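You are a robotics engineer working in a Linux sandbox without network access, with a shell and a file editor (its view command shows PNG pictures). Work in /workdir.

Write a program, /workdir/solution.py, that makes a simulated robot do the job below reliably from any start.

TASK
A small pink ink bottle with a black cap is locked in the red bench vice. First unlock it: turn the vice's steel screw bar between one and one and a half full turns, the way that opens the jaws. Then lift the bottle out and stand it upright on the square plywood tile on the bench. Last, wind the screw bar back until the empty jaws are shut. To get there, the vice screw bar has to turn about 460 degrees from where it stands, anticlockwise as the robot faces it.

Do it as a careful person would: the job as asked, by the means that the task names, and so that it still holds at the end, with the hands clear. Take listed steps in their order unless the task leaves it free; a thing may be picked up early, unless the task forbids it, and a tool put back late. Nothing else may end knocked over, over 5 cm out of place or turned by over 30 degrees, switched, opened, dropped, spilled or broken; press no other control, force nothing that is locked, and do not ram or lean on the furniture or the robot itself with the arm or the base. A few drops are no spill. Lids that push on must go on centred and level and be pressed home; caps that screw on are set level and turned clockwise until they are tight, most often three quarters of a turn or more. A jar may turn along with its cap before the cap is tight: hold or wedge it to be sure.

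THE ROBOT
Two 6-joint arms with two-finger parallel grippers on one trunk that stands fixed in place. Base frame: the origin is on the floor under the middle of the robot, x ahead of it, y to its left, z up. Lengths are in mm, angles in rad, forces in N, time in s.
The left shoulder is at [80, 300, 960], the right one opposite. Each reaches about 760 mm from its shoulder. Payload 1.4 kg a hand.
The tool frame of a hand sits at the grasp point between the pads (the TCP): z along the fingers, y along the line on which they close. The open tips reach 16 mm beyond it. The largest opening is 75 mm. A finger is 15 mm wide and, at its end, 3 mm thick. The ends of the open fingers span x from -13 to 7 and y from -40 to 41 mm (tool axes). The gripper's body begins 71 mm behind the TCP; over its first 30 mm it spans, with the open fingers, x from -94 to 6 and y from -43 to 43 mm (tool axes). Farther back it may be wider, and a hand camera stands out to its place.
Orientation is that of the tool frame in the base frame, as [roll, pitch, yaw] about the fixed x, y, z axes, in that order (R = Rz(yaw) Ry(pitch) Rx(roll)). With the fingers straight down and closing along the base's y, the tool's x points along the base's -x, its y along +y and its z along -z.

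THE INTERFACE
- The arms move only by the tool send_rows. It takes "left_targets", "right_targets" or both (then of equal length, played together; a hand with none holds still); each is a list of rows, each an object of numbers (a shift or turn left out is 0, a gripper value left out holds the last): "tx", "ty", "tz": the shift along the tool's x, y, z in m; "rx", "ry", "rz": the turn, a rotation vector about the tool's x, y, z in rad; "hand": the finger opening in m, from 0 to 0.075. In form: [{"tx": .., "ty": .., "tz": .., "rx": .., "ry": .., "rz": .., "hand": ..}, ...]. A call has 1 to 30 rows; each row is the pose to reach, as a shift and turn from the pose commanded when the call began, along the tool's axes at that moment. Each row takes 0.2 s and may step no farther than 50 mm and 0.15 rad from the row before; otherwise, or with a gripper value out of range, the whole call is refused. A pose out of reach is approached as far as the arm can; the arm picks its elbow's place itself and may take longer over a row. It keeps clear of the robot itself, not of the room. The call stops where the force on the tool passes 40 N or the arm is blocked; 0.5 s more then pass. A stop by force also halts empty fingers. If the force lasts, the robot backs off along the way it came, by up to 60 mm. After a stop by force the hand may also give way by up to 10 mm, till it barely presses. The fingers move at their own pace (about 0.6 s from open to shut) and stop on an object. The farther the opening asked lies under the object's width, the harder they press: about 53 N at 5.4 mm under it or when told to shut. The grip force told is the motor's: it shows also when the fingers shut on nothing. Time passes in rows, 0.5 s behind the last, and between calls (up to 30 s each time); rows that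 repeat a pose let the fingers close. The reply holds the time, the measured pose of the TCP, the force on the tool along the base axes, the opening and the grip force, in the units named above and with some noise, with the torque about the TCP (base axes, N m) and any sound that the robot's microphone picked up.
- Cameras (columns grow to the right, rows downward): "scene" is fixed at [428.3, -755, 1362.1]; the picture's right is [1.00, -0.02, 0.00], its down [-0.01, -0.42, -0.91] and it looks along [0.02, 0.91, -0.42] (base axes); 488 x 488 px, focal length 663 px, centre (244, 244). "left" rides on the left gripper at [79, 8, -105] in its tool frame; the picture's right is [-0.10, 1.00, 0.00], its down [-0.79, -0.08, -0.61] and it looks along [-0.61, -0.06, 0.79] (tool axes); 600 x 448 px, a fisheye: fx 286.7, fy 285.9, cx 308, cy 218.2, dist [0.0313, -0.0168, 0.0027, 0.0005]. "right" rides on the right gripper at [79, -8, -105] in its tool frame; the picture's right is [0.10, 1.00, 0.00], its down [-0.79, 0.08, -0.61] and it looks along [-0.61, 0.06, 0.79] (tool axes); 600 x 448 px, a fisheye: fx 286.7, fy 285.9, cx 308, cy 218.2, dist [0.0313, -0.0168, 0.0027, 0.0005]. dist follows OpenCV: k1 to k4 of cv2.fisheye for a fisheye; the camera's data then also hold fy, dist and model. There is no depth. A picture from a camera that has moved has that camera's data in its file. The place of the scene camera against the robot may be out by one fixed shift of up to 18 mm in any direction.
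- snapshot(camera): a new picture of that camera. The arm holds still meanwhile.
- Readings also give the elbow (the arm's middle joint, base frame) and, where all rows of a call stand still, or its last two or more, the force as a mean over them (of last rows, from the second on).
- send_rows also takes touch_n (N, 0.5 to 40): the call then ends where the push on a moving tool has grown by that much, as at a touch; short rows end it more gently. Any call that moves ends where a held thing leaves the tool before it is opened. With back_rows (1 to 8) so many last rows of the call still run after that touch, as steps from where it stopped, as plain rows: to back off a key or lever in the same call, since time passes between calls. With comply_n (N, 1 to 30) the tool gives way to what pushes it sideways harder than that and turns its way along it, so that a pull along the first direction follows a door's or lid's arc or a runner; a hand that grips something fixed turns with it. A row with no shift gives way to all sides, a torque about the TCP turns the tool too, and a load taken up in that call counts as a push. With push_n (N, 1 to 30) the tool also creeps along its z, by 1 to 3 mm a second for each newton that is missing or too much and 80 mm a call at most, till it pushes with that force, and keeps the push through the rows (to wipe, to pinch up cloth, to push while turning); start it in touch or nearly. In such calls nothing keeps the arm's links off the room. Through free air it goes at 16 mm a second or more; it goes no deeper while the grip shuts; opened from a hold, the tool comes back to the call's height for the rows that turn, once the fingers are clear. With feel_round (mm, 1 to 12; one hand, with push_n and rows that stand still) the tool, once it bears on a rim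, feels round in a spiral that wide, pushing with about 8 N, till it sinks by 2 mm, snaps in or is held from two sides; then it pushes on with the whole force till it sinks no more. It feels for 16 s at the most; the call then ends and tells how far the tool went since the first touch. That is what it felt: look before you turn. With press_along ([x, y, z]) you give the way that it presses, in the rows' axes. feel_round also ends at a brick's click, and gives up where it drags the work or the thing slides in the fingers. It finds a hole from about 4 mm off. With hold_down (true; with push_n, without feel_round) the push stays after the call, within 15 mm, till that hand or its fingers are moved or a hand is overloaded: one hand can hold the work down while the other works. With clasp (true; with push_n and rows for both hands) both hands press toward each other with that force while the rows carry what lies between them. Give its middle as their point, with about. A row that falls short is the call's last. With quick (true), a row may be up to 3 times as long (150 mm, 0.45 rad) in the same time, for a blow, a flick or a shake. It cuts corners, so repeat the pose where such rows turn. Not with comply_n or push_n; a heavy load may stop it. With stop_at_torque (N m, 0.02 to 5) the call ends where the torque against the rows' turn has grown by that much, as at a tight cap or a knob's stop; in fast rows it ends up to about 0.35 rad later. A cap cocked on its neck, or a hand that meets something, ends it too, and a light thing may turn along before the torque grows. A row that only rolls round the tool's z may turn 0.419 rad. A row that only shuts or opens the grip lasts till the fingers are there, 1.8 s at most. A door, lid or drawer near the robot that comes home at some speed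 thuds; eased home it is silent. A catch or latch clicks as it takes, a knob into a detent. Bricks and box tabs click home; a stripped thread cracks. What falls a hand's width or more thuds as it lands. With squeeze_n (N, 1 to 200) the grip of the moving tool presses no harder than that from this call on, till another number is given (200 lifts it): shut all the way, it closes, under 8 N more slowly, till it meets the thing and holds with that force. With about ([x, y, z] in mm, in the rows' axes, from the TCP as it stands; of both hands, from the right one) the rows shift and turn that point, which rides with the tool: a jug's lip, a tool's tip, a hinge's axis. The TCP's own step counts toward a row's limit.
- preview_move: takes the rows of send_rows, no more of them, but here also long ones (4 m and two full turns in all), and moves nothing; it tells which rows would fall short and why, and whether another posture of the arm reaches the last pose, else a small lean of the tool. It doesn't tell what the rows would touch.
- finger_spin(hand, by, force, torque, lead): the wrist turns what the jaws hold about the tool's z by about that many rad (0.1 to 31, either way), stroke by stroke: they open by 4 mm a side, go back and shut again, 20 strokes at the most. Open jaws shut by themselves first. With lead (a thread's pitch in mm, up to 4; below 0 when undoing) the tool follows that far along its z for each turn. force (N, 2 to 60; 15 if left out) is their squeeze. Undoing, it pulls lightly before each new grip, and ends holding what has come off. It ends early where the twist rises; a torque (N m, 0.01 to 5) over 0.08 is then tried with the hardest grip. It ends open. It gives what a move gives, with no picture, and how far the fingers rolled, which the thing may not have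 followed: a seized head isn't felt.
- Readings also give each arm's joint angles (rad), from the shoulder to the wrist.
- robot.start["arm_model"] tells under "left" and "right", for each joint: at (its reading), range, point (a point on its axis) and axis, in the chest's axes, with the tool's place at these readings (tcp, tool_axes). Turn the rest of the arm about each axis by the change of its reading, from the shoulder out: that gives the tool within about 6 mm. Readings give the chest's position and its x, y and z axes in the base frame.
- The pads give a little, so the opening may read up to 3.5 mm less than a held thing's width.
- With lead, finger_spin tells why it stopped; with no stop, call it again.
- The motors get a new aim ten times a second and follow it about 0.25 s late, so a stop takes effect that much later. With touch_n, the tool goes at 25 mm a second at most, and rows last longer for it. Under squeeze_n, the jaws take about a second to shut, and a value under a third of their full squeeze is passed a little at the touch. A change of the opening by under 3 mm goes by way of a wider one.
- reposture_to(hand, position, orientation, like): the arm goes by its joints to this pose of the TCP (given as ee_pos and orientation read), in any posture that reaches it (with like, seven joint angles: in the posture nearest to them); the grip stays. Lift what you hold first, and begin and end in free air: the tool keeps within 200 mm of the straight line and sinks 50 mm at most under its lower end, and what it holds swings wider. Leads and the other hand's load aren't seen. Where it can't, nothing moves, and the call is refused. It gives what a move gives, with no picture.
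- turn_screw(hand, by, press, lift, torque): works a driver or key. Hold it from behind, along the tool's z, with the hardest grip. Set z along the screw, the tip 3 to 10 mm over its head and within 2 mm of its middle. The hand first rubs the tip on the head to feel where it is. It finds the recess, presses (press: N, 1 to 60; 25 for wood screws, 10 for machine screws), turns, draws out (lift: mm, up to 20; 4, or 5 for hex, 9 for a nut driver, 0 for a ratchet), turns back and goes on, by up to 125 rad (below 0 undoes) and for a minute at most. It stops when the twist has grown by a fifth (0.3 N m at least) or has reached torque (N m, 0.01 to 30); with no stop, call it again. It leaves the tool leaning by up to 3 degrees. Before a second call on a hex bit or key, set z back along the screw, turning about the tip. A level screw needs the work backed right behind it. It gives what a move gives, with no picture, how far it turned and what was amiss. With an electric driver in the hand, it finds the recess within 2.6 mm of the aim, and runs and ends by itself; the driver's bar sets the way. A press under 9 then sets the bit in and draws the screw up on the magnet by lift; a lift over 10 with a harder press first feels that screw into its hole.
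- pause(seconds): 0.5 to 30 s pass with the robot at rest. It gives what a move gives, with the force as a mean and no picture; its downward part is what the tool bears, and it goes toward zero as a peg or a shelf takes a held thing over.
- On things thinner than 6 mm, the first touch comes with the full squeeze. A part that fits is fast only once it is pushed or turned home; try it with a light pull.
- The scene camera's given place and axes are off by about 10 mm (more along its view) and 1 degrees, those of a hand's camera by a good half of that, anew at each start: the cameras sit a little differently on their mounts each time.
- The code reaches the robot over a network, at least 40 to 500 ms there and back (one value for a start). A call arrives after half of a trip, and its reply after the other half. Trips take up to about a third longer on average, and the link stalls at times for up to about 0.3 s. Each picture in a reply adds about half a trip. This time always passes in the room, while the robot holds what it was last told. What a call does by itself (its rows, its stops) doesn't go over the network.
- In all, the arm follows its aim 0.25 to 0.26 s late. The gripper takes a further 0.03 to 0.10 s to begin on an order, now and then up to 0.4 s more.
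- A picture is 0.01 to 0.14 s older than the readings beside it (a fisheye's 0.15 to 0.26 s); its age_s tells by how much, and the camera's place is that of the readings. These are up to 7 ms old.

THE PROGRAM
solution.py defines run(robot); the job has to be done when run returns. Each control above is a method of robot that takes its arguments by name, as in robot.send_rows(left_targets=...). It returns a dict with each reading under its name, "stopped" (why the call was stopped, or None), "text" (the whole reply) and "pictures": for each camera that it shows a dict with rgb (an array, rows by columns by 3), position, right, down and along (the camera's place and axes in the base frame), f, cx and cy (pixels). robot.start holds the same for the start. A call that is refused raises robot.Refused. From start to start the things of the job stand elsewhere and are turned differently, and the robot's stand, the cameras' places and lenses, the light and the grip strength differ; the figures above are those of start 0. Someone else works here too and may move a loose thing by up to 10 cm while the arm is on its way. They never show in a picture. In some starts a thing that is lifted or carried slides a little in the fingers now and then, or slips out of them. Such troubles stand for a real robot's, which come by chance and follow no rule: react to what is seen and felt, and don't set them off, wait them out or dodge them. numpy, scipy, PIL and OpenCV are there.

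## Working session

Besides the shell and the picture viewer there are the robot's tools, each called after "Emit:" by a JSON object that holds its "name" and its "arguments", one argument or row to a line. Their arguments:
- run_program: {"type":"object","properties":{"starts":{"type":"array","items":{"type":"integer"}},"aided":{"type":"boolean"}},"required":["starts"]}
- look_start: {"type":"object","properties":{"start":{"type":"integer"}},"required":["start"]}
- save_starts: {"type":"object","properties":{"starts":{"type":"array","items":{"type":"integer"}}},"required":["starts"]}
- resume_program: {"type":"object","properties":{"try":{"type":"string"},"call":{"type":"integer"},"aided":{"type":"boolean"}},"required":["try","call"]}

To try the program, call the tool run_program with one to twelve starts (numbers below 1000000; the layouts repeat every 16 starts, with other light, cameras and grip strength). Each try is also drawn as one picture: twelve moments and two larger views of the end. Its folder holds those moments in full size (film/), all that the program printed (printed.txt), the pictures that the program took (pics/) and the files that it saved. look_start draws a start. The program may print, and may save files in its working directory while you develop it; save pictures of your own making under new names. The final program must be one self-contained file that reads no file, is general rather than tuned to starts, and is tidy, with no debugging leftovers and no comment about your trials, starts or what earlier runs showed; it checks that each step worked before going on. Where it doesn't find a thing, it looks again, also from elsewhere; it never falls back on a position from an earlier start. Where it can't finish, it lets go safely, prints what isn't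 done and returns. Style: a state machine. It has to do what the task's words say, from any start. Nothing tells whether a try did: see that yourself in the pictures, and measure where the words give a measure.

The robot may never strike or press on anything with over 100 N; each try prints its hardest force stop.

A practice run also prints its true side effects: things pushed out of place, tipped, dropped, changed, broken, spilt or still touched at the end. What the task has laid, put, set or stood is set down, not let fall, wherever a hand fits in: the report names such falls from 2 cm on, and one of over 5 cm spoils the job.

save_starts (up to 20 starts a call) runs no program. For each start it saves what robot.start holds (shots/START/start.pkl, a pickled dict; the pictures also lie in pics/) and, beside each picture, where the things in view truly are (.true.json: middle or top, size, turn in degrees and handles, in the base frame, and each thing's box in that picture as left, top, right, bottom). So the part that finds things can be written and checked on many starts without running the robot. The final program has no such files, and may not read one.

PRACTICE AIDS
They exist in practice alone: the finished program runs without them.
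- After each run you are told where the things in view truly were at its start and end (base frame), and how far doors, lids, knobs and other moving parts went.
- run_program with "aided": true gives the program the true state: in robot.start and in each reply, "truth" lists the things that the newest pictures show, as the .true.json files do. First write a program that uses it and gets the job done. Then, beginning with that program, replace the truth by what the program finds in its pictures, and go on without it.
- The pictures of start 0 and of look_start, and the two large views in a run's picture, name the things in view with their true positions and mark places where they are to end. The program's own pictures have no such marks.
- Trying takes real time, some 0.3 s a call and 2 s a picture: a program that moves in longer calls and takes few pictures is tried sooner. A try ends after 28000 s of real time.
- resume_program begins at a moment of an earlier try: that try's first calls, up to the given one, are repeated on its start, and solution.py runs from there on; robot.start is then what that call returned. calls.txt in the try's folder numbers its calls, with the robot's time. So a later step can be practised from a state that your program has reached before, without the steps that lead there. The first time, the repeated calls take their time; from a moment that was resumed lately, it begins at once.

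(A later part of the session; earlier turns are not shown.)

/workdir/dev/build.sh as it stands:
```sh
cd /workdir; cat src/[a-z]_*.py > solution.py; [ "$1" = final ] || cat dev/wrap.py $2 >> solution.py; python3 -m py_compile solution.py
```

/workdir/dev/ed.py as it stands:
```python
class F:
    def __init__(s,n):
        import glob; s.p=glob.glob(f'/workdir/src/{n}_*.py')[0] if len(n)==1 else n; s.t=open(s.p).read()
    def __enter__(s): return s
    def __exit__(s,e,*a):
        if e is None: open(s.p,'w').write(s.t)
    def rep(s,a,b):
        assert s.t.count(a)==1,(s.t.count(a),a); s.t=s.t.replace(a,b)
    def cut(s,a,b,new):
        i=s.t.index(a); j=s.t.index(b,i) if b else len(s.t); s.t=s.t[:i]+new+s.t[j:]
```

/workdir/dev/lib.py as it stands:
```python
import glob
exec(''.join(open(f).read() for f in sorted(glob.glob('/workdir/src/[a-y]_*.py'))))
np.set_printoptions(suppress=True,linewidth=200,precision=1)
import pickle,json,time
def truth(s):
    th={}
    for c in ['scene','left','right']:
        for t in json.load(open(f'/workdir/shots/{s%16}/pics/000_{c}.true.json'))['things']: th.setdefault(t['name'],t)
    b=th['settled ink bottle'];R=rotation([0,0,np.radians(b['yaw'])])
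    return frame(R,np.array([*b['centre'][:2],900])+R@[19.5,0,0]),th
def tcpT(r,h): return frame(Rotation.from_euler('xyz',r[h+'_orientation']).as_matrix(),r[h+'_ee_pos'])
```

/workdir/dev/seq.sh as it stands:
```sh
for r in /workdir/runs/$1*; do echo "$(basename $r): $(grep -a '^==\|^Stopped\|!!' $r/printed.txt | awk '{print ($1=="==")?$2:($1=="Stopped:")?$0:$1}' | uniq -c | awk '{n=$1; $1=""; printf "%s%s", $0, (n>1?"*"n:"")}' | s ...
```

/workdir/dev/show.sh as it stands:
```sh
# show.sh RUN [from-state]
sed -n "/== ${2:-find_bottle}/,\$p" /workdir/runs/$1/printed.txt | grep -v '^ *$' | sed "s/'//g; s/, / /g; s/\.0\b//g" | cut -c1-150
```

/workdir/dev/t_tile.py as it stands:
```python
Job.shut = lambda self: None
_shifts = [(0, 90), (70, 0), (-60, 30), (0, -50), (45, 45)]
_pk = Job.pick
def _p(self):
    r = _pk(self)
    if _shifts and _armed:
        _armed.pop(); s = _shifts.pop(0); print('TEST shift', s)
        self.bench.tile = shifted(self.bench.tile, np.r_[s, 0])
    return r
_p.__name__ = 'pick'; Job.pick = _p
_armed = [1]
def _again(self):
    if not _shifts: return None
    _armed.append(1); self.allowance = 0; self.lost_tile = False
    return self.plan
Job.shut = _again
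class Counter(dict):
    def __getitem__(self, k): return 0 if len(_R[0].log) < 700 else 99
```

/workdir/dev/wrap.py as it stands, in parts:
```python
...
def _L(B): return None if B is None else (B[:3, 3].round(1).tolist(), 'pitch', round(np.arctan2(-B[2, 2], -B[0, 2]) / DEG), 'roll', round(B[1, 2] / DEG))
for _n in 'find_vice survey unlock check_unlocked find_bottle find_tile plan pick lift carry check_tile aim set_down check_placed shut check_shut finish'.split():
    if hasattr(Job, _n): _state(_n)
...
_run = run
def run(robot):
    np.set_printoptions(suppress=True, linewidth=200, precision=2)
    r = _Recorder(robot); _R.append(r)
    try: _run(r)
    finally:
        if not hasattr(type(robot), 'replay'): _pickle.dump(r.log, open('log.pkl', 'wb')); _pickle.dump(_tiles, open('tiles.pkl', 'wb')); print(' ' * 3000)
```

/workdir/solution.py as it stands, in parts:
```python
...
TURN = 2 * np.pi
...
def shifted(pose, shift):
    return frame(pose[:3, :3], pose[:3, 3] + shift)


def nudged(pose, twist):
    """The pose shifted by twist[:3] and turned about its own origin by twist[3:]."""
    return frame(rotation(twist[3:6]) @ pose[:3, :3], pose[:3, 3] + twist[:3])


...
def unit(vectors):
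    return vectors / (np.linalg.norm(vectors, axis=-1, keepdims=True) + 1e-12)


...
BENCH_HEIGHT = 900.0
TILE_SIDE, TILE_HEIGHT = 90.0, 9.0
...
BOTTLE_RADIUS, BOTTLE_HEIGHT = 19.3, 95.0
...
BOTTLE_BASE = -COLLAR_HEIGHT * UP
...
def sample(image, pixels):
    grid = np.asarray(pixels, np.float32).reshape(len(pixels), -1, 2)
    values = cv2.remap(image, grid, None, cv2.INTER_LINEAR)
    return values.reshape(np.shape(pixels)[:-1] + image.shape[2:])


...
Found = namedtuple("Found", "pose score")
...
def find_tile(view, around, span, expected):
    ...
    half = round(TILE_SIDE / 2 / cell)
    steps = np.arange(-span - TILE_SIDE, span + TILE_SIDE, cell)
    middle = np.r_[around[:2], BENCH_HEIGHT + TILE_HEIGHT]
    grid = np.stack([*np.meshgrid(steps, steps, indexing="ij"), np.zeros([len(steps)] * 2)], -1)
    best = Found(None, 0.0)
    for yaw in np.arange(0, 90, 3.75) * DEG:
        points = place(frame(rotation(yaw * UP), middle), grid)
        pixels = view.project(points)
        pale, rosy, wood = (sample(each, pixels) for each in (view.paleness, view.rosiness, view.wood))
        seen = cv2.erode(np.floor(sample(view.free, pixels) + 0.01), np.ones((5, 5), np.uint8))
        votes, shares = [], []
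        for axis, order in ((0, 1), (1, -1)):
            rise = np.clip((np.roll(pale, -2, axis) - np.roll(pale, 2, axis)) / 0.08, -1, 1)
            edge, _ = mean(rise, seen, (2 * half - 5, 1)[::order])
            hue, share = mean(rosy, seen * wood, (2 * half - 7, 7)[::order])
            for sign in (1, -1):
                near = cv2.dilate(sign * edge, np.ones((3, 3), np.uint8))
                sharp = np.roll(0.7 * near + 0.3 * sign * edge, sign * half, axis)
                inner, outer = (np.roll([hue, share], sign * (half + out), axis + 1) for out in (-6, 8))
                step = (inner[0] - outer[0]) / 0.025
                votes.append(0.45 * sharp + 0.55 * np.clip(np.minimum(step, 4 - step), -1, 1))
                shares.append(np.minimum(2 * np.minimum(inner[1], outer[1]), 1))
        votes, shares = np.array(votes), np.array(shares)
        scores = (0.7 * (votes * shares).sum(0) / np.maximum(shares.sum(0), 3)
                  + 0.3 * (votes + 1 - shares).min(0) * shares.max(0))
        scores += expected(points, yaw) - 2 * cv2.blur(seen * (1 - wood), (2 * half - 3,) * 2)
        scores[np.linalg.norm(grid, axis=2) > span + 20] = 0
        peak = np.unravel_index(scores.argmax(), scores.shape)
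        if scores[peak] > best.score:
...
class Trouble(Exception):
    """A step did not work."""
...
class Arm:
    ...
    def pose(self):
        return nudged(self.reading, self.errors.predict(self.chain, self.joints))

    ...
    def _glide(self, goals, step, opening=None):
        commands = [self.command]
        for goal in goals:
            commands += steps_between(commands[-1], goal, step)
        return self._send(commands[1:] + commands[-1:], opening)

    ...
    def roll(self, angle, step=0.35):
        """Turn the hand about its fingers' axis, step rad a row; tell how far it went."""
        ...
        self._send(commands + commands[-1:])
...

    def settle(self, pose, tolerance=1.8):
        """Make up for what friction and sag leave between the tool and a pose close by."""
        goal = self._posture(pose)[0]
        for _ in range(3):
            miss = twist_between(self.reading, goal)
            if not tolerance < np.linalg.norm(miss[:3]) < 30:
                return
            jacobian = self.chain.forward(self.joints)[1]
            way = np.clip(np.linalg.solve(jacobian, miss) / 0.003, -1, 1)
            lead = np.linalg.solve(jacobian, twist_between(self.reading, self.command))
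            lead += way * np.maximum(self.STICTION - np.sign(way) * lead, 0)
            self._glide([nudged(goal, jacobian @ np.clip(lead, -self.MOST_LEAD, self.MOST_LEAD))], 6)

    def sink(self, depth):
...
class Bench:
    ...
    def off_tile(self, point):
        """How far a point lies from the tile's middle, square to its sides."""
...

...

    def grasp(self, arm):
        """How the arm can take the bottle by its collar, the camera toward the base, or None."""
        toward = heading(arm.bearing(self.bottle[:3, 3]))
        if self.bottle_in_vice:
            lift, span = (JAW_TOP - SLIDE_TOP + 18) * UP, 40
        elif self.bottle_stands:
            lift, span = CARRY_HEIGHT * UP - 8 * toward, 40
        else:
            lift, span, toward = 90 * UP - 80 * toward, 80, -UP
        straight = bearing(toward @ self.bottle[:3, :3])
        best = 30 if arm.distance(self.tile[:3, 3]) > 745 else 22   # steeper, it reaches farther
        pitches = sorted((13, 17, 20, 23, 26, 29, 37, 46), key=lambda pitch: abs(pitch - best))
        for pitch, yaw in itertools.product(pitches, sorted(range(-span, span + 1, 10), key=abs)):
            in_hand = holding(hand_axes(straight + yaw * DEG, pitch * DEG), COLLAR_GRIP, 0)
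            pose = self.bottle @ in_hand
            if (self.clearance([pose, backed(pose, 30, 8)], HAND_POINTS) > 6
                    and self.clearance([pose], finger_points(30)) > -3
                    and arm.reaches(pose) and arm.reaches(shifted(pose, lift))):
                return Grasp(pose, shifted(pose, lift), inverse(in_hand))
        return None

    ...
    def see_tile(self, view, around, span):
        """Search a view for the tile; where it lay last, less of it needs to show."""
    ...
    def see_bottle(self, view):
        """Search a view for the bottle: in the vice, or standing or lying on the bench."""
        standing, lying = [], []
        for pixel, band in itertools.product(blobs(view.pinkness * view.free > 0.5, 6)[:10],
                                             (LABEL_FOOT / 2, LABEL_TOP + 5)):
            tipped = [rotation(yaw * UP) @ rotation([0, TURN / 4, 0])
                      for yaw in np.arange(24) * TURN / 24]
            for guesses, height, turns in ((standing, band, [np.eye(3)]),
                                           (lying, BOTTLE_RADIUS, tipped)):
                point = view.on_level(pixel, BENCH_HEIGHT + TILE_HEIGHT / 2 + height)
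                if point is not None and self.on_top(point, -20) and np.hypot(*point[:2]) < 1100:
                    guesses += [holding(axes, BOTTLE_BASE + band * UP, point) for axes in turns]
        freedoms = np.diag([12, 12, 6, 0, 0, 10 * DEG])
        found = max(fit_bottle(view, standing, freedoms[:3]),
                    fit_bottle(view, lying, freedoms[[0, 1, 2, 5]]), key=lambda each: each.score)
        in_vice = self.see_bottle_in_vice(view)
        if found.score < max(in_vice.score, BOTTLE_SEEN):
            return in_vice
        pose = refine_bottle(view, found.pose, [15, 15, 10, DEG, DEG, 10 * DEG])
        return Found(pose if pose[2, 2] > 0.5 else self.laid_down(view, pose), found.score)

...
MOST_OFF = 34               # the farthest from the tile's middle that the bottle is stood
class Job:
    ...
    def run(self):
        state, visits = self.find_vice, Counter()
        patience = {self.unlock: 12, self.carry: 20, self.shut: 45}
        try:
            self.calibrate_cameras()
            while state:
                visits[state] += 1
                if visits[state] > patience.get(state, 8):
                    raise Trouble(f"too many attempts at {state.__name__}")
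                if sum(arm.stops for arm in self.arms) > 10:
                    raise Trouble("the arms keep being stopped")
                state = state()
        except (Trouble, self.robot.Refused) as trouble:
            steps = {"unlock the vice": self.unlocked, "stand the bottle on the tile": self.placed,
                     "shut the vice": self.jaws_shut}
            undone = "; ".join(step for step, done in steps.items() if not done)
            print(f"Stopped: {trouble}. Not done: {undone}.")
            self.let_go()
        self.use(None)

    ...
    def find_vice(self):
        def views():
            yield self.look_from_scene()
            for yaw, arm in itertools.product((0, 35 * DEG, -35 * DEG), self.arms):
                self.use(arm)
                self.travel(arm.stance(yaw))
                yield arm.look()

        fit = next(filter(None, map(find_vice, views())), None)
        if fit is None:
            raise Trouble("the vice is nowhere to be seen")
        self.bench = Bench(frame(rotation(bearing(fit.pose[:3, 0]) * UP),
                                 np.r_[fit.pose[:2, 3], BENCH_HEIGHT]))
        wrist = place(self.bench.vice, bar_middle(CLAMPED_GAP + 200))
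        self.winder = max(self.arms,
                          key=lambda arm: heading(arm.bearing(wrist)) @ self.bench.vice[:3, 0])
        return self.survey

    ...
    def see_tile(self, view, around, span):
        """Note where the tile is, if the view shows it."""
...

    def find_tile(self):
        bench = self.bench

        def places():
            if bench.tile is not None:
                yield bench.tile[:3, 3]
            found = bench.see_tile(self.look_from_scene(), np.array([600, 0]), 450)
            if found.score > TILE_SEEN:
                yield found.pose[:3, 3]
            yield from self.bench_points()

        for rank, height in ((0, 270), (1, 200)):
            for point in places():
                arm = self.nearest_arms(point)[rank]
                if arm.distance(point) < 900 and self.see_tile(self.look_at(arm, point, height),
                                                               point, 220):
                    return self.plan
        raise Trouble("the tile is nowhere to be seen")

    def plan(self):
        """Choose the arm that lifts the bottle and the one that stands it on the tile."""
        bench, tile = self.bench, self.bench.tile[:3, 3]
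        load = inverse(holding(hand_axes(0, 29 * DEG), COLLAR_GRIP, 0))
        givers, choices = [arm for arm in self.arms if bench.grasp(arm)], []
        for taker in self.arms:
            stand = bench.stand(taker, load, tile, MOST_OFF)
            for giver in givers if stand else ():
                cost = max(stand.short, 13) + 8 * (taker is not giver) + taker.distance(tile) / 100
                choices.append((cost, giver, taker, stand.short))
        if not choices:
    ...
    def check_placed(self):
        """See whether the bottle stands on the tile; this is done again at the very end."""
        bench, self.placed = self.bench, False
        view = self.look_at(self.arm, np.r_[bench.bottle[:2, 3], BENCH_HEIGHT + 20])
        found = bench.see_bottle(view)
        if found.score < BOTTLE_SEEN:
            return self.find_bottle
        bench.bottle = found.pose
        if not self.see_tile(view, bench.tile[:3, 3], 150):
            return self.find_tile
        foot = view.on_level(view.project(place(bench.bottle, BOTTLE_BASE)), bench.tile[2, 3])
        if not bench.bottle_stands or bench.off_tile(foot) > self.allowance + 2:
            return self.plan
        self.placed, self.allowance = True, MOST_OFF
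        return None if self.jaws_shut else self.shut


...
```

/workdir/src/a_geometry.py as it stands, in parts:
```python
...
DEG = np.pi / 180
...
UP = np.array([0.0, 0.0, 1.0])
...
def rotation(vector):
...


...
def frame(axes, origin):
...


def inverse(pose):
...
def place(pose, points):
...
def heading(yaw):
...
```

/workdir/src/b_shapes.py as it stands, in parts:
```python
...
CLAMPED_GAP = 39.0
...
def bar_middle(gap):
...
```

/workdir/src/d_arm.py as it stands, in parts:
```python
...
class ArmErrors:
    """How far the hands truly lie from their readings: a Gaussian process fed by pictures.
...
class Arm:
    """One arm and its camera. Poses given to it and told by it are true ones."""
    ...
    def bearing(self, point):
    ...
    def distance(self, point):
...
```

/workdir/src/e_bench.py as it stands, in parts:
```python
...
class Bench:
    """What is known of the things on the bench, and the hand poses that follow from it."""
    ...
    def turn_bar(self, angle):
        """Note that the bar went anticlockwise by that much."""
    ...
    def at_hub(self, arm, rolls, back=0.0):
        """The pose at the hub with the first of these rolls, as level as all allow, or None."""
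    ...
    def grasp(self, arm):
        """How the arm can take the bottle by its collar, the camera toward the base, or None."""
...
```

View /workdir/runs/019_start40/film.png

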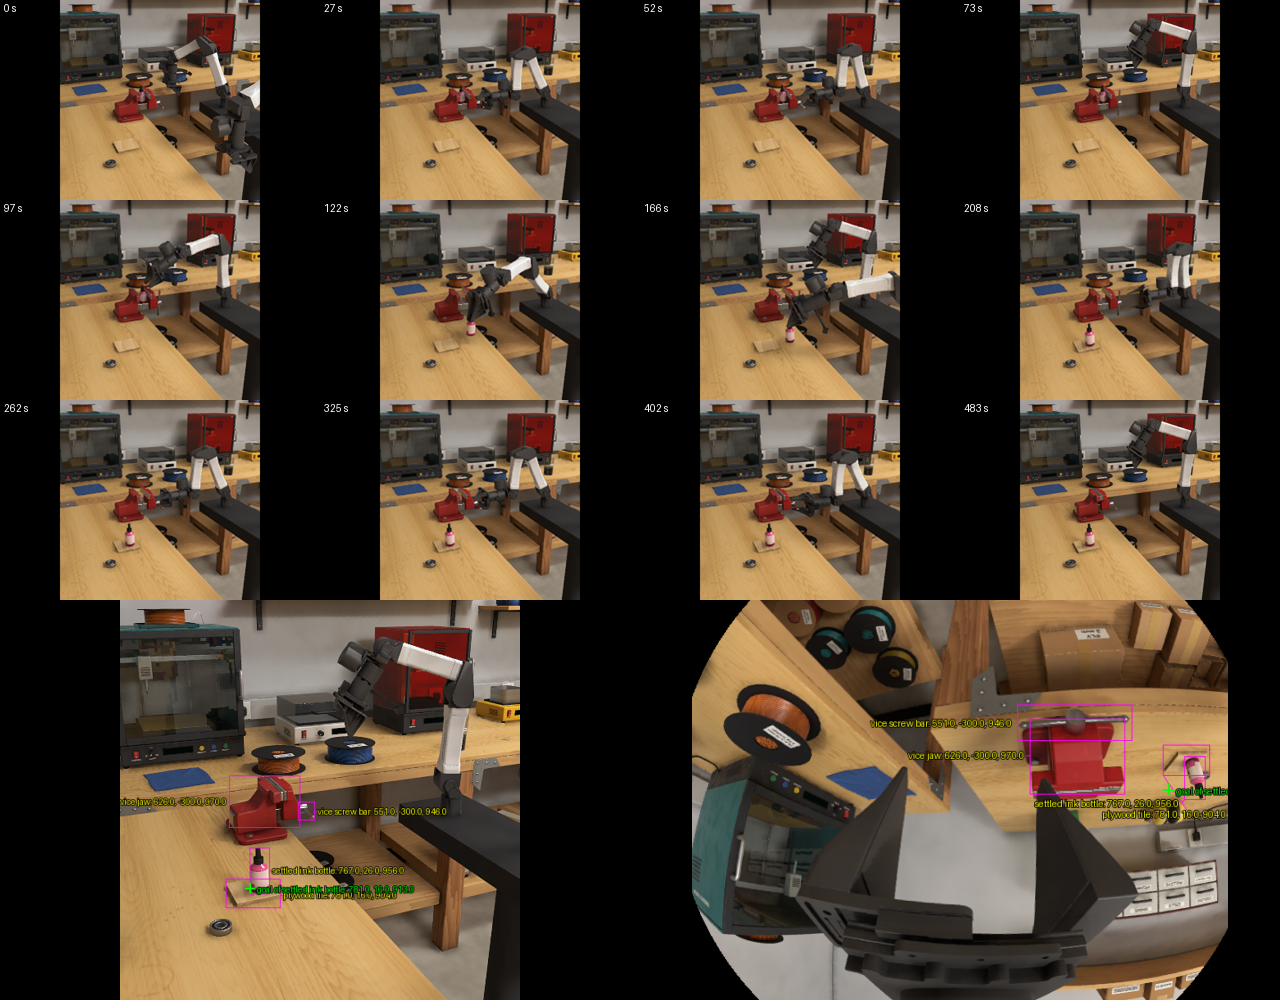

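```bash
cd /workdir && grep -a '!!' runs/019*/printed.txt | cut -c1-300; sh dev/show.sh 019_start41 pick | grep -v fit_vice | head -42; grep -a -B8 -A22 '!!' runs/019_start39/printed.txt | grep -v '^ *$'| cut -c1-140; grep -a -B6 -A6 '!!' runs/019_start44/printed.txt | cut -c1-140
```

```text
runs/019_start39/printed.txt:  !![242] {'right hand out of reach, approached as far as the arm can': "row 1 (row 1: the arm can't take that pose from this posture; short by 0.0 mm and 0.052 rad)"}
runs/019_start41/printed.txt:  !![63] {'stopped': 'stopped in row 8 (right hand): the held thing left the tool; the commanded pose is now the measured one', 'stopped in row 8 (right hand)': 'the held thing left the tool; the commanded pose is now the measure
runs/019_start44/printed.txt:  !![205] {'right hand out of reach, approached as far as the arm can': "row 1 (row 1: the arm can't take that pose from this posture; short by 0.0 mm and 0.052 rad)"}
== pick t 76 cpu 14 (turned 458) right
  [52r] (bottle [545 -300 1010] 0) (d tile [706 -117 904] 0)
      see_bottle 0.57 ([534.9 -325.8 1030] yaw 0 pitch -90)
      grasp right ([532.2 -325.6 1033.9] yaw -3 pitch 23)
  [54r] (bottle [545 -300 1010] 0) (d tile [706 -117 904] 0)
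      grasp right ([532.2 -325.6 1033.9] yaw -3 pitch 23)
  [56r] (bottle [545 -300 1010] 0) (d tile [706 -117 904] 0)
      grasp right ([532.2 -325.6 1033.9] yaw -3 pitch 23)
      settle [ 1.   0.2  1.3  0.1 -0.   0.4] z 1054.9
      settle [ 0.6  0.8  0.8 -0.  -0.   0. ] z 1034.6
      grip 19.6 ([533.9 -325.6 1034.8] yaw -3 pitch 22.7)
  !![63] {stopped: stopped in row 8 (right hand): the held thing left the tool; the commanded pose is now the measured one stopped in row 8 (right han
      settle [-0.2 -0.1 -0.4 -0.1  0.1  0.2] z 1114.1
== carry t 95.9 cpu 15 (turned 458) right
  [65r] (bottle [555 -296 1010] 0) (d tile [706 -117 904] 0)
      still_held 74.9 None
== find_bottle t 98.1 cpu 16 (turned 458) right
  [68r] (bottle [555 -296 1010] 0) (d tile [706 -117 904] 0)
      see_bottle 0.66 ([538.7 -320.1 1030] yaw 0 pitch -90)
== find_tile t 100.4 cpu 17 (turned 458) right
  [70r] (bottle [555 -296 1010] 0) (d tile [706 -117 904] 0)
      find_tile 1.12 [ 687. -139.  909.]
== plan t 103.4 cpu 18 (turned 458) right
      grasp left None
      grasp right ([536 -320 1033.9] yaw -2 pitch 23)
      stand left (([666.4 -125.2 983.1] yaw -35 pitch 14) 4)
      stand right (([680.6 -141 981.1] yaw 14 pitch 29) 4)
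  [72r] (bottle [555 -296 1010] 0) (d tile [706 -117 904] 0)
      find_tile 1.09 [ 686. -138.  909.]
== pick t 107.3 cpu 20 (turned 458) right
  [74r] (bottle [555 -296 1010] 0) (d tile [706 -117 904] 0)
      see_bottle 0.65 ([539.2 -321.7 1030] yaw 0 pitch -90)
      grasp right ([536.5 -321.6 1033.9] yaw -3 pitch 23)
  [76r] (bottle [555 -296 1010] 0) (d tile [706 -117 904] 0)
      grasp right ([536.5 -321.6 1033.9] yaw -3 pitch 23)
  [78r] (bottle [555 -296 1010] 0) (d tile [706 -117 904] 0)
      grasp right ([536.5 -321.6 1033.9] yaw -3 pitch 23)
      settle [ 0.6 -0.  -1.3  0.1  0.3 -0.1] z 1052.3
      settle [ 0.7 -0.6  1.1  0.1 -0.1  0.1] z 1034.9
      grip 19.8 ([537.7 -322.3 1035] yaw -2 pitch 22.8)
      settle [ 0.2  0.8 -0.9 -0.1  0.8  0.2] z 1113.7
== carry t 125.9 cpu 22 (turned 458) right
      roll 181 180 28.9 [-0.02, 0.0, -0.25]
== shut t 376.6 cpu 26 ('turned', -2164) right
  [237r] ('bottle', [497.0, 458.0, 956.0], 0) ('d tile', [494.0, 456.0, 904.0], 0)
      fit_vice 252 0.85 gap 3.0 [ 0.1 -0.6  0.3 -0.1 -0.   0.2]
      bar_surprise 0
      settle [-0.2  0.   0.7 -0.1 -0.1 -0.2] z 946.7
      grip 29.3 ([627.6, 137.3, 945.8], 'yaw', 44, 'pitch', 0.3)
      roll 181 178 29.3 [-0.57, -0.06, -0.16]
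  !![242] {'right hand out of reach, approached as far as the arm can': "row 1 (row 1: the arm can't take that pose from this posture; short
== check_shut t 394.7 cpu 27 ('turned', -2342) right
  [248r] ('bottle', [497.0, 458.0, 956.0], 0) ('d tile', [494.0, 456.0, 904.0], 0)
      fit_vice 324 0.86 gap 0.0 [-0.2  3.4 -4.4  0.2 -0.4 -0.3]
      bar_surprise 0
  [250r] ('bottle', [497.0, 458.0, 956.0], 0) ('d tile', [494.0, 456.0, 904.0], 0)
      fit_vice 326 0.8 gap -0.0 [-3.8  2.7  3.5 -0.6  0.5 -0.2]
  [254r] ('bottle', [497.0, 458.0, 956.0], 0) ('d tile', [494.0, 456.0, 904.0], 0)
      fit_vice 236 0.81 gap 0.1 [ 0.4 -0.5  0.2 -0.1 -0.   0.1]
      bar_surprise 0
      settle [ 1.   0.7 -1.  -0.4  0.3 -0.2] z 945.0
      grip 29.2 ([630.7, 140.6, 945.9], 'yaw', 44, 'pitch', 0.2)
      roll 30 25 29.4 [-1.04, 0.26, -0.02]
  [264r] ('bottle', [497.0, 458.0, 956.0], 0) ('d tile', [494.0, 456.0, 904.0], 0)
      fit_vice 291 0.66 gap 0.0 [-5.2 -0.8 -1.7  0.3 -0.2 -0.2]
      fit_vice 291 0.66 gap 0.0 [-5.3 -0.8 -1.6  0.3 -0.2 -0.2]
      bar_surprise 25
      fit_vice 314 0.85 gap 1.4 [-2.5  2.8 -4.   0.3 -0.3 -0.3]
== check_placed t 427.1 cpu 28 ('turned', -2342) right
  [266r] ('bottle', [497.0, 458.0, 956.0], 0) ('d tile', [494.0, 456.0, 904.0], 0)
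      fit_vice 290 0.8 gap 0.0 [-1.9  3.2  0.3  0.2  0.3 -0.5]
      see_bottle 0.49 ([504.0, 471.5, 973.9], 'yaw', 7, 'pitch', -89.7)
      find_tile 1.09 [496. 461. 909.]
      fit_vice 178 0.62 gap 12.1 [-0.2 -1.2  1.7 -0.2  0.5  0.3]
      fit_vice 178 0.62 gap 12.1 [-0.2 -1.2  1.7 -0.2  0.5  0.3]
      bar_surprise -2
      settle [-0.5 -0.1 -2.3 -0.1  0.4 -0.3] z 945.0
      grip 31.2 ([481.4, -285.1, 946.4], 'yaw', -3, 'pitch', 7.8)
      roll 183 179 31.0 [-0.13, -1.36, 0.43]
  !![205] {'right hand out of reach, approached as far as the arm can': "row 1 (row 1: the arm can't take that pose from this posture; short
== shut t 321.8 cpu 31 ('turned', -1798) right
  [210r] ('bottle', [684.0, 147.0, 956.0], 0) ('d tile', [683.0, 147.0, 904.0], 0)
      fit_vice 177 0.6 gap 9.1 [-1.  -0.9  0.1 -0.   0.3  0.1]
      fit_vice 177 0.6 gap 9.1 [-1.  -0.9  0.1 -0.   0.3  0.1]
      bar_surprise -1
      settle [-2.1  0.4 -0.9  0.2  0.2 -0.1] z 946.1
```

```bash
cd /workdir/dev && export OMP_NUM_THREADS=1 && ls && cat > lay.py <<'E'
from lib import *
for s in range(16):
    V,th=truth(s); I=inverse(V); t=np.array(th['plywood tile']['centre']); b=np.array(th['settled ink bottle']['centre']); h=place(V,bar_middle(39))
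    d=lambda p:[round(np.hypot(p[0]-80,p[1]-y)) for y in (300,-300)]
    bb=th.get('new ball bearing')
    cam=json.load(open(f'/workdir/shots/{s}/pics/000_scene.json'))['position']
    print(s,'robot',I[:2,3].round(),'yaw',round(bearing(V[:3,0])/DEG),'tile',place(I,t)[:2].round(),'bearing',bb and place(I,bb['centre'])[:2].round(),'d tile',d(t),'bottle',d(b),'hub',d(h),'cam',place(I,cam).round())
E
python3 lay.py
```

```text
P.pkl
b0.py
b1.py
b2.py
b3.py
b4.py
bak
build.sh
calib.py
cam.py
data.py
e1.py
e2.py
e3.py
e4.py
e5.py
e6.py
ed.py
err1.py
err2.py
err3.py
fing.py
fing2.py
g1.py
held.sh
iv.py
iv2.py
kin.py
l2.py
l3.py
lib.py
list.py
ly.py
ly2.py
m0.png
m12.png
m18.png
m6.png
mounts.pkl
noshut.py
old_job1.py
old_job2.py
p1.py
p2.py
probe_head.py
r1.py
r2.py
s1.py
s2.py
s3.py
seq.sh
sheet.py
show.sh
sl.py
t1.py
t_lean.py
t_tile.py
t_tip.py
td.py
td2.py
td3.py
ts.py
vm.py
wrap.py
z.png
z1.py
z2.py
zoom.py
0 robot [-572.  300.] yaw 0 tile [ 36. 463.] bearing [144. 559.] d tile [546, 703] bottle [764, 473] hub [710, 380] cam [-144. -455.  462.]
1 robot [-522.  400.] yaw 45 tile [232. 279.] bearing [258. 429.] d tile [559, 922] bottle [602, 671] hub [573, 580] cam [-665. -503.  421.]
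2 robot [-622.  300.] yaw 0 tile [110. 217.] bearing [144. 539.] d tile [756, 687] bottle [796, 523] hub [738, 430] cam [ 346. 1324.  620.]
3 robot [-622.  300.] yaw 0 tile [ 34. 308.] bearing [144. 502.] d tile [647, 654] bottle [796, 523] hub [738, 430] cam [ 452. 1280.  453.]
4 robot [-572.  350.] yaw 45 tile [ 33. 260.] bearing [ 85. 430.] d tile [416, 781] bottle [580, 712] hub [540, 620] cam [-501. -618.  518.]
5 robot [-722.  200.] yaw 0 tile [ 98. 352.] bearing None d tile [756, 868] bottle [799, 631] hub [729, 539] cam [269. 895. 471.]
6 robot [-472.  450.] yaw 45 tile [173. 147.] bearing [144. 378.] d tile [593, 801] bottle [633, 634] hub [612, 546] cam [ 425. 1254.  388.]
7 robot [-623.  350.] yaw 45 tile [ 49. 323.] bearing [101. 431.] d tile [442, 862] bottle [606, 763] hub [560, 671] cam [-449. -713.  323.]
8 robot [-622.  300.] yaw 0 tile [158. 316.] bearing None d tile [756, 769] bottle [796, 523] hub [738, 430] cam [-218. 1038.  466.]
9 robot [-572.  300.] yaw 0 tile [134. 183.] bearing [144. 482.] d tile [752, 652] bottle [764, 473] hub [710, 380] cam [216. 981. 508.]
10 robot [-672.  350.] yaw 0 tile [ 26. 375.] bearing [144. 609.] d tile [677, 699] bottle [867, 575] hub [808, 483] cam [-256. 1116.  498.]
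11 robot [-672.  150.] yaw 0 tile [ 22. 408.] bearing [144. 490.] d tile [616, 830] bottle [729, 592] hub [658, 503] cam [191. 874. 478.]
12 robot [-572.  300.] yaw 0 tile [110. 447.] bearing [144. 620.] d tile [622, 751] bottle [764, 473] hub [710, 380] cam [-282. 1341.  625.]
13 robot [-572.  300.] yaw 0 tile [202. 278.] bearing [188. 430.] d tile [766, 749] bottle [764, 473] hub [710, 380] cam [-459. -380.  460.]
14 robot [-572.  300.] yaw 0 tile [ 68. 232.] bearing [144. 354.] d tile [671, 607] bottle [764, 473] hub [710, 380] cam [258. 933. 498.]
15 robot [-473.  350.] yaw 45 tile [168. 217.] bearing [143. 513.] d tile [471, 808] bottle [538, 614] hub [514, 522] cam [ 119. -664.  515.]
```

```bash
cd /workdir/dev && export OMP_NUM_THREADS=1 && cat > mc.py <<'E'
from lib import *
import sys
start=pickle.load(open('/workdir/shots/0/start.pkl','rb'))
err=ArmErrors(); arms=[Arm(type('R',(),{'start':start}),s,err) for s in ('left','right')]
SE=92*DEG
def hub_ok(b,arm):
    worst=0
    for turned in (460,0,-2340):
        b.turned=0; b.turn_bar(turned*DEG)
        for rolls,back in (([0,SE,-SE],27),([60*DEG],70),([-60*DEG],70),([102*DEG,-SE],0),([-102*DEG,SE],0),([102*DEG,SE,-SE],27),([-102*DEG,SE,-SE],27),([SE],65),([-SE],65)):
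            p=b.at_hub(arm,rolls,back)
            if p is None: return None
            worst=max(worst,round(-np.arcsin(p[2,2])/DEG))
    return worst
for yaw in (0,45,-45):
    print('yaw',yaw)
    for x in range(-422,-800,-50):
        row=[]
        for y in (range(0,551,50) if yaw>=0 else range(-400,151,50)):
            V=inverse(frame(rotation(-yaw*DEG*UP),[x,y,-900])); b=Bench(V)
            wrist=place(V,bar_middle(CLAMPED_GAP+200))
            w=max(arms,key=lambda arm: heading(arm.bearing(wrist))@V[:3,0]); o=[a for a in arms if a is not w][0]
            if min(a.distance(place(V,[-19.5,0,0])) for a in arms)>760: row.append('   .    '); continue
            h,h2=hub_ok(b,w),hub_ok(b,o)
            b.turned=0;b.turn_bar(460*DEG); b.bottle=b.between_jaws; b.tile=V
            g=''.join(a.side[0] for a in arms if b.grasp(a))
            row.append(f"{w.side[0].upper()}{'X' if h is None else h}{'' if h2 is None else '+'}/{g or 'X'}".ljust(8))
        print(x,*row)
E
python3 mc.py
```

```text
yaw 0
-422 RX/lr    RX/lr    RX/lr    RX/lr    RX/lr    RX/lr    RX/lr    RX/r     RX/r     RX/r     RX/r     RX/r    
-472 R4+/lr   R6+/lr   RX+/lr   RX+/lr   RX+/lr   RX/lr    RX/r     RX/r     RX/r     RX/r     RX/r     R6/r    
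-522 R2+/lr   R4+/lr   R10+/lr  R18+/lr  R22+/lr  R24/r    R22/r    R24/r    R22/r    R18/r    R10/r    R4/r    
-572 R2+/lr   R4+/lr   R6+/lr   R10+/lr  R16+/r   R18/r    R16/r    R18/r    R16/r    R10/r    R6/r     R4/r    
-622 R0+/lr   R2+/lr   R4+/lr   R6+/r    R6/r     R6/r     R6/r     R6/r     R6/r     R6/r     R4/r     R2/r    
-672 R0+/lr   R0+/lr   R2+/r    R4/r     R4/r     R4/r     R4/r     R4/r     R4/r     R4/r     R2/r     R0/r    
-722 R0+/X    R0+/r    R0/r     R2/r     R2/r     R2/r     R2/r     R2/r     R2/r     R2/r     R0/r     R0/r    
-772 R0+/X    R0/X     R0/X     R0/X     R0/r     R0/r     R0/r     R0/r     R0/r     R0/X     R0/X     R0/X    
yaw 45
-422 R2/lr    R4/lr    R4/lr    R6/lr    R6/lr    R6/lr    R6/lr    R6/lr    R4/lr    R4/lr    R2/lr    R0/r    
-472 R0/lr    R0/lr    R2/lr    R4/lr    R4/lr    R4/lr    R4/lr    R4/lr    R2/lr    R2/lr    R0/r     R0/r    
-522 R0/l     R0/l     R0/lr    R0/lr    R0/lr    R0/lr    R0/lr    R0/lr    R0/lr    R0/lr    R0/X     R0/X    
-572 R0/l     R0/l     R0/l     R0/l     R0/l     R0/l     R0/l     R0/l     R0/l     R0/l     R0/X        .    
-622 RX/l     R0/l     R0/l     R0/l     R0/l     R0/l     R0/l     R0/l     R0/l     R0/X     RX/X        .    
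-672 RX/l     RX/l     RX+/l    RX+/l    R0+/l    R0+/l    R0+/l    RX+/l    RX/l     RX/X        .        .    
-722 RX+/l    RX+/l    RX+/l    RX+/l    RX+/l    RX+/l    RX+/l    RX+/l    RX/X        .        .        .    
-772 RX+/l    RX+/l    RX+/l    RX+/l    RX+/l    RX+/l    RX+/l    RX/X     RX/X        .        .        .    
yaw -45
-422 L4/lr    L6/lr    L6/lr    L6/lr    L6/lr    L6/lr    L4/lr    L4/lr    L2/lr    L0/lr    L0/lr    L0/lr   
-472 L2/lr    L4/lr    L4/lr    L4/lr    L4/lr    L4/lr    L2/lr    L0/lr    L0/lr    L0/lr    L0/r     L0/r    
-522 L0/lr    L0/lr    L0/lr    L0/lr    L0/lr    L0/lr    L0/lr    L0/r     L0/r     L0/r     L0/r     LX/r    
-572 L0/r     L0/r     L0/r     L0/r     L0/r     L0/r     L0/r     L0/r     L0/r     L0/r     LX/r     LX/r    
-622 L0/r     L0/r     L0/r     L0/r     L0/r     L0/r     L0/r     L0/r     LX/r     LX/r     LX/r     RX/r    
-672 LX/r     LX+/r    L0+/r    L0+/r    L0+/r    LX+/r    LX+/r    LX/r     LX/r     LX/r     RX/r     RX/r    
-722 LX/X     LX+/r    LX+/r    LX+/r    LX+/r    LX+/r    LX+/r    LX+/r    LX+/r    LX+/r    R22/r    R22/r   
-772 LX/X     LX/X     LX+/r    LX+/r    LX+/r    LX+/r    LX+/r    LX+/r    LX+/r    LX+/r    R16/r    R16/r   
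```

```bash
cd /workdir/dev && export OMP_NUM_THREADS=1 && python3 - <<'E'
from ed import F
with F('e') as f:
    f.cut("        return Found(pose if pose[2, 2] > 0.5", None, '''        return Found(self.rested(view, pose), found.score)

    def rested(self, view, pose):
        """The bottle's pose, moved along a steep line of sight until it rests on something."""
        if pose[2, 2] > 0.5:
            point, level = place(pose, BOTTLE_BASE), BENCH_HEIGHT
        else:
            point, level = place(pose, BOTTLE_BASE / 2), BENCH_HEIGHT + BOTTLE_RADIUS
        ray = unit(point - view.pose[:3, 3])
        if ray[2] > -np.sin(24 * DEG):
            return pose
        low, high = (ray * (level + step - point[2]) / ray[2] for step in (0, TILE_HEIGHT))
        on_tile = self.tile is not None and self.off_tile(point + high) < TILE_SIDE / 2
        return shifted(pose, high if on_tile else low)


''')
with F('z') as f:
    f.rep("""        wrist = place(self.bench.vice, bar_middle(CLAMPED_GAP + 200))
        self.winder = max(self.arms,
                          key=lambda arm: heading(arm.bearing(wrist)) @ self.bench.vice[:3, 0])
""","""        self.winder = max(self.arms, key=self.bench.winding_ease)
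""")
    f.rep("""                                                               point, 220):
                    return self.plan
        raise Trouble("the tile is nowhere to be seen")
""","""                                                               point, 220):
                    return self.take_stock
        raise Trouble("the tile is nowhere to be seen")

    def take_stock(self):
        \"\"\"With the bottle and the tile both seen, tell what is left to do.\"\"\"
        bench = self.bench
        self.placed = (bench.bottle_stands
                       and bench.off_tile(place(bench.bottle, BOTTLE_BASE)) < self.allowance + 2)
        if not self.placed:
            return self.plan
        self.allowance = MOST_OFF
        return None if self.jaws_shut else self.shut
""")
    f.cut("""        if not self.see_tile(view, bench.tile[:3, 3], 150):
            return self.find_tile
        foot""","\n\ndef run(robot)","""        return self.take_stock if self.see_tile(view, bench.tile[:3, 3], 150) else self.find_tile
""")
    f.rep("patience = {self.unlock: 12, self.carry: 20, self.shut: 45}","patience = {self.unlock: 12, self.take_stock: 16, self.carry: 20, self.shut: 45}")
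with F('e') as f:
    f.rep('''    def grasp(self, arm):''','''    def winding_ease(self, arm):
        """Whether the arm reaches the hub over all its travel, and how squarely it faces it."""
        wrist = place(self.vice, bar_middle(self.gap + 200))
        return (all(self.at_hub(arm, [TURN / 4, -TURN / 4], back) is not None
                    for back in (-self.gap - 5, 70)), heading(arm.bearing(wrist)) @ self.vice[:3, 0])

    def grasp(self, arm):''')
    f.rep('''        return (all(self.at_hub(arm, [TURN / 4, -TURN / 4], back) is not None
                    for back in (-self.gap - 5, 70)), heading(arm.bearing(wrist)) @ self.vice[:3, 0])
''','''        reached = all(self.at_hub(arm, [TURN / 4, -TURN / 4], back) is not None
                      for back in (-self.gap - 5, 70))
        return reached, heading(arm.bearing(wrist)) @ self.vice[:3, 0]
''')
with F('c') as f:
    f.rep("""        pale, rosy, wood = (sample(each, pixels) for each in (view.paleness, view.rosiness, view.wood))
""","""        pale, rosy, wood = (sample(image, pixels)
                            for image in (view.paleness, view.rosiness, view.wood))
""")
    f.rep("""                inner, outer = (np.roll([hue, share], sign * (half + out), axis + 1) for out in (-6, 8))
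""","""                inner, outer = (np.roll([hue, share], sign * (half + out), axis + 1)
                                for out in (-6, 8))
""")
with F('d') as f:
    f.rep("""            self._glide([nudged(goal, jacobian @ np.clip(lead, -self.MOST_LEAD, self.MOST_LEAD))], 6)
""","""            lead = np.clip(lead, -self.MOST_LEAD, self.MOST_LEAD)
            self._glide([nudged(goal, jacobian @ lead)], 6)
""")
with F('/workdir/dev/wrap.py') as f: f.rep("find_tile plan pick","find_tile take_stock plan pick")
with F('/workdir/dev/mc.py') as f: f.rep("key=lambda arm: heading(arm.bearing(wrist))@V[:3,0])","key=b.winding_ease)")
E
python3 sl.py '019*' '018*' > /tmp/a.txt & python3 mc.py | head -18; wait; cat /tmp/a.txt; cd ..; sh dev/build.sh final; python3 -m pyflakes solution.py 2>&1 | head; awk 'length>100' solution.py
```

```text
yaw 0
-422 RX/lr    RX/lr    RX/lr    RX/lr    RX/lr    RX/lr    RX/lr    RX/r     RX/r     RX/r     RX/r     RX/r    
-472 R4+/lr   R6+/lr   L0/lr    L4/lr    RX+/lr   RX/lr    RX/r     RX/r     RX/r     RX/r     RX/r     R6/r    
-522 R2+/lr   R4+/lr   R10+/lr  R18+/lr  R22+/lr  R24/r    R22/r    R24/r    R22/r    R18/r    R10/r    R4/r    
-572 R2+/lr   R4+/lr   R6+/lr   R10+/lr  R16+/r   R18/r    R16/r    R18/r    R16/r    R10/r    R6/r     R4/r    
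-622 R0+/lr   R2+/lr   R4+/lr   R6+/r    R6/r     R6/r     R6/r     R6/r     R6/r     R6/r     R4/r     R2/r    
-672 R0+/lr   R0+/lr   R2+/r    R4/r     R4/r     R4/r     R4/r     R4/r     R4/r     R4/r     R2/r     R0/r    
-722 R0+/X    R0+/r    R0/r     R2/r     R2/r     R2/r     R2/r     R2/r     R2/r     R2/r     R0/r     R0/r    
-772 R0+/X    R0/X     R0/X     R0/X     R0/r     R0/r     R0/r     R0/r     R0/r     R0/X     R0/X     R0/X    
yaw 45
-422 R2/lr    R4/lr    R4/lr    R6/lr    R6/lr    R6/lr    R6/lr    R6/lr    R4/lr    R4/lr    R2/lr    R0/r    
-472 R0/lr    R0/lr    R2/lr    R4/lr    R4/lr    R4/lr    R4/lr    R4/lr    R2/lr    R2/lr    R0/r     R0/r    
-522 R0/l     R0/l     R0/lr    R0/lr    R0/lr    R0/lr    R0/lr    R0/lr    R0/lr    R0/lr    R0/X     R0/X    
-572 R0/l     R0/l     R0/l     R0/l     R0/l     R0/l     R0/l     R0/l     R0/l     R0/l     R0/X        .    
-622 RX/l     R0/l     R0/l     R0/l     R0/l     R0/l     R0/l     R0/l     R0/l     R0/X     RX/X        .    
-672 RX/l     LX/l     L4/l     L2/l     L0+/l    R0+/l    R0+/l    L4/l     RX/l     RX/X        .        .    
-722 L14/l    L6/l     L4/l     L2/l     L0/l     L0/l     L0/l     RX+/l    RX/X        .        .        .    
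-772 L6/l     L4/l     L4/l     L2/l     L0/l     L0/l     L0/l     RX/X     RX/X        .        .        .    
stand 45 min [ 0.43  0.11 -0.04  0.53] med [0.59 0.24 0.02 1.8 ] max [0.71 0.33 0.18 8.38]
    ('019_start38', 263) [ 0.43  0.21 -0.01  2.35]
    ('019_start37', 300) [0.45 0.2  0.02 3.79]
    ('019_start40', 121) [ 0.48  0.24 -0.04  1.28]
    ('019_start37', 89) [0.52 0.26 0.04 1.75]
lie 10 min [ 0.08  0.44 -0.06  2.28] med [ 0.09  0.59 -0.    3.66] max [0.13 0.68 0.09 4.6 ]
    ('018_start7', 89) [ 0.08  0.44 -0.02  3.58]
    ('018_start4', 87) [ 0.08  0.51 -0.02  3.89]
    ('018_start7', 95) [0.09 0.56 0.06 3.3 ]
    ('018_start20', 88) [0.11 0.59 0.   3.74]
vice 32 min [0.15 0.   0.39 0.68] med [0.19 0.14 0.61 1.7 ] max [0.28 0.21 0.8  4.41]
    ('018_start4', 47) [0.15 0.11 0.39 2.8 ]
    ('018_start7', 47) [0.16 0.12 0.43 2.59]
    ('019_start36', 47) [0.2  0.16 0.48 1.86]
    ('019_start39', 47) [0.16 0.14 0.45 1.74]
python3.13: No module named pyflakes
```

```bash
cd /workdir && sh dev/build.sh dev dev/t_tile.py && echo built
```

```text
built
```

Emit:
{"name": "run_program", "arguments": {
  "starts": [15,14,6,12],
  "aided": true
}}

```text
start 15: the program ran to its end; ended at 482 s after 322 calls; force stops 0; side effects: none; picture: runs/020_start15/film.png
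truly, at the start (base frame, mm): vice screw bar middle [503.0, 8.0, 946.0], turned to 2340.0 degrees (shut 0.0, open 200.0); settled ink bottle middle [568.0, 73.0, 1010.0], turned 45.0 degrees; plywood tile middle [547.0, 359.0, 904.0], turned 41.0 degrees; new ball bearing middle [320.0, 551.0, 906.0], turned -45.0 degrees; vice jaw middle [556.0, 61.0, 970.0], slid to 39.0 (shut 0.0, open 80.0); damp filament spool middle [634.0, -648.0, 932.0], turned -135.0 degrees; new filament spool middle [824.0, -414.0, 932.0], turned -135.0 degrees
truly, at the end (base frame, mm): vice screw bar middle [498.0, 3.0, 946.0], turned to 2797.3 degrees (shut 0.0, open 200.0); settled ink bottle middle [554.0, 362.0, 956.0], turned 80.0 degrees; plywood tile middle [547.0, 359.0, 904.0], turned 41.0 degrees; new ball bearing middle [320.0, 551.0, 906.0], turned -45.0 degrees; damp filament spool middle [634.0, -648.0, 932.0], turned -135.0 degrees; vice jaw middle [551.0, 56.0, 970.0], slid to 46.6 (shut 0.0, open 80.0)
truly, parts that move: vice screw bar turns from 0 (shut) to 200 (open) degrees: 2340 at the start, 2340 to 2797.3 on the way, 2797.3 at the end; vice jaw slides from 0 (shut) to 80 (open) mm: 39 at the start, 39 to 46.6 on the way, 46.6 at the end

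start 14: the program ran to its end; ended at 439 s after 266 calls; force stops 0; side effects: none; picture: runs/020_start14/film.png
truly, at the start (base frame, mm): vice screw bar middle [462.0, -300.0, 946.0], turned to 2340.0 degrees (shut 0.0, open 200.0); settled ink bottle middle [553.0, -300.0, 1010.0], turned 0.0 degrees; plywood tile middle [641.0, -68.0, 904.0], turned -58.0 degrees; vice jaw middle [537.0, -300.0, 970.0], slid to 39.0 (shut 0.0, open 80.0); new ball bearing middle [716.0, 54.0, 906.0], turned -90.0 degrees
truly, at the end (base frame, mm): vice screw bar middle [454.0, -300.0, 946.0], turned to 2798.9 degrees (shut 0.0, open 200.0); settled ink bottle middle [638.0, -67.0, 956.0], turned 19.0 degrees; plywood tile middle [641.0, -68.0, 904.0], turned -59.0 degrees; vice jaw middle [529.0, -300.0, 970.0], slid to 46.6 (shut 0.0, open 80.0)
truly, parts that move: vice screw bar turns from 0 (shut) to 200 (open) degrees: 2340 at the start, 2340 to 2798.9 on the way, 2798.9 at the end; vice jaw slides from 0 (shut) to 80 (open) mm: 39 at the start, 39 to 46.6 on the way, 46.6 at the end

start 6: the program ran to its end; ended at 605 s after 383 calls; force stops 0; side effects: none; picture: runs/020_start6/film.png
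truly, at the start (base frame, mm): vice screw bar middle [574.0, -62.0, 946.0], turned to 2340.0 degrees (shut 0.0, open 200.0); settled ink bottle middle [638.0, 2.0, 1010.0], turned 45.0 degrees; plywood tile middle [670.0, 242.0, 904.0], turned -153.0 degrees; new ball bearing middle [486.0, 385.0, 906.0], turned -45.0 degrees; vice jaw middle [627.0, -9.0, 970.0], slid to 39.0 (shut 0.0, open 80.0)
truly, at the end (base frame, mm): vice screw bar middle [569.0, -68.0, 946.0], turned to 2802.8 degrees (shut 0.0, open 200.0); settled ink bottle middle [666.0, 243.0, 956.0], turned 77.0 degrees; plywood tile middle [671.0, 242.0, 904.0], turned -153.0 degrees; new ball bearing middle [486.0, 385.0, 906.0], turned -45.0 degrees
truly, parts that move: vice screw bar turns from 0 (shut) to 200 (open) degrees: 2340 at the start, 2340 to 2803 on the way, 2802.8 at the end; vice jaw slides from 0 (shut) to 80 (open) mm: 39 at the start, 39 to 46.7 on the way, 46.7 at the end

start 12: the program ran to its end; ended at 482 s after 318 calls; force stops 0; side effects: none; picture: runs/020_start12/film.png
truly, at the start (base frame, mm): vice screw bar middle [462.0, -300.0, 946.0], turned to 2340.0 degrees (shut 0.0, open 200.0); settled ink bottle middle [553.0, -300.0, 1010.0], turned 0.0 degrees; plywood tile middle [683.0, 147.0, 904.0], turned 16.0 degrees; vice jaw middle [537.0, -300.0, 970.0], slid to 39.0 (shut 0.0, open 80.0); new ball bearing middle [716.0, 320.0, 906.0], turned -90.0 degrees
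truly, at the end (base frame, mm): vice screw bar middle [454.0, -300.0, 946.0], turned to 2801.0 degrees (shut 0.0, open 200.0); settled ink bottle middle [683.0, 156.0, 956.0], turned 36.0 degrees; plywood tile middle [683.0, 147.0, 904.0], turned 16.0 degrees; vice jaw middle [529.0, -300.0, 970.0], slid to 46.7 (shut 0.0, open 80.0); new ball bearing middle [716.0, 320.0, 906.0], turned -90.0 degrees
truly, parts that move: vice screw bar turns from 0 (shut) to 200 (open) degrees: 2340 at the start, 2340 to 2801 on the way, 2801 at the end; vice jaw slides from 0 (shut) to 80 (open) mm: 39 at the start, 39 to 46.7 on the way, 46.7 at the end
```

```bash
cd /workdir && sh dev/seq.sh 020 | sed 's/take_stock/T/g; s/plan pick/PP/g; s/aim set_down c_placed/ASC/g'; for s in 15 14 6 12; do echo "-- $s"; grep -a -A1 'TEST\|== check_placed' runs/020_start$s/printed.txt | grep -a 'TEST\|bottle' | sed "s/'//g; s/, / /g; s/\.0\b//g; s/(d tile.*//; s/^ *\[[0-9]*[lr]\] (bottle//" | tr '\n' ' '; echo; done
```

```text
020_start12:  unlock*3 c_unlocked f_bottle f_tile T PP carry c_tile carry c_tile ASC T PP carry c_tile carry c_tile ASC T PP carry c_tile carry c_tile carry ASC T PP carry c_tile ASC T PP carry c_tile carry c_tile ASC T PP carry c_tile carry c_tile ASC T
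020_start14:  unlock*3 c_unlocked f_bottle f_tile T PP carry c_tile carry c_tile ASC T PP carry c_tile carry c_tile ASC T PP carry c_tile carry c_tile ASC T PP carry c_tile carry c_tile ASC T PP carry c_tile carry c_tile ASC T
020_start15:  unlock*3 c_unlocked f_bottle f_tile T PP carry c_tile carry c_tile ASC T PP carry c_tile carry c_tile ASC T PP carry c_tile carry c_tile carry ASC T PP carry c_tile ASC T PP carry c_tile carry c_tile ASC T PP carry c_tile carry c_tile ASC T
020_start6:  unlock*3 c_unlocked f_bottle f_tile T PP carry c_tile carry c_tile ASC T PP carry c_tile carry c_tile ASC T PP carry c_tile carry c_tile carry ASC T PP carry c_tile ASC T PP carry c_tile carry ASC T PP carry c_tile ASC T PP carry c_tile carry c_tile ASC T
-- 15
TEST shift (0 90)  [550 364 956] 0)  TEST shift (70 0)  [552 355 956] 0)  TEST shift (-60 30)  [506 240 948] 0)   [548 358 956] 0)  TEST shift (0 -50)  [548 344 956] 0)  TEST shift (45 45)  [554 362 956] 0)  
-- 14
TEST shift (0 90)  [628 -67 956] 0)  TEST shift (70 0)  [637 -70 956] 0)  TEST shift (-60 30)  [655 -57 956] 0)  TEST shift (0 -50)  [636 -67 956] 0)  TEST shift (45 45)  [638 -67 956] 0)  
-- 6
TEST shift (0 90)  [664 240 956] 0)  TEST shift (70 0)  [664 237 956] 0)  TEST shift (-60 30)  [577 168 948] 0)   [657 247 956] 0)  TEST shift (0 -50)  [579 167 948] 0)   [668 242 956] 0)  TEST shift (45 45)  [666 243 956] 0)  
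-- 12
TEST shift (0 90)  [681 152 956] 0)  TEST shift (70 0)  [692 151 956] 0)  TEST shift (-60 30)  [625 -75 948] 0)   [683 147 956] 0)  TEST shift (0 -50)  [680 149 956] 0)  TEST shift (45 45)  [683 156 956] 0)  
```

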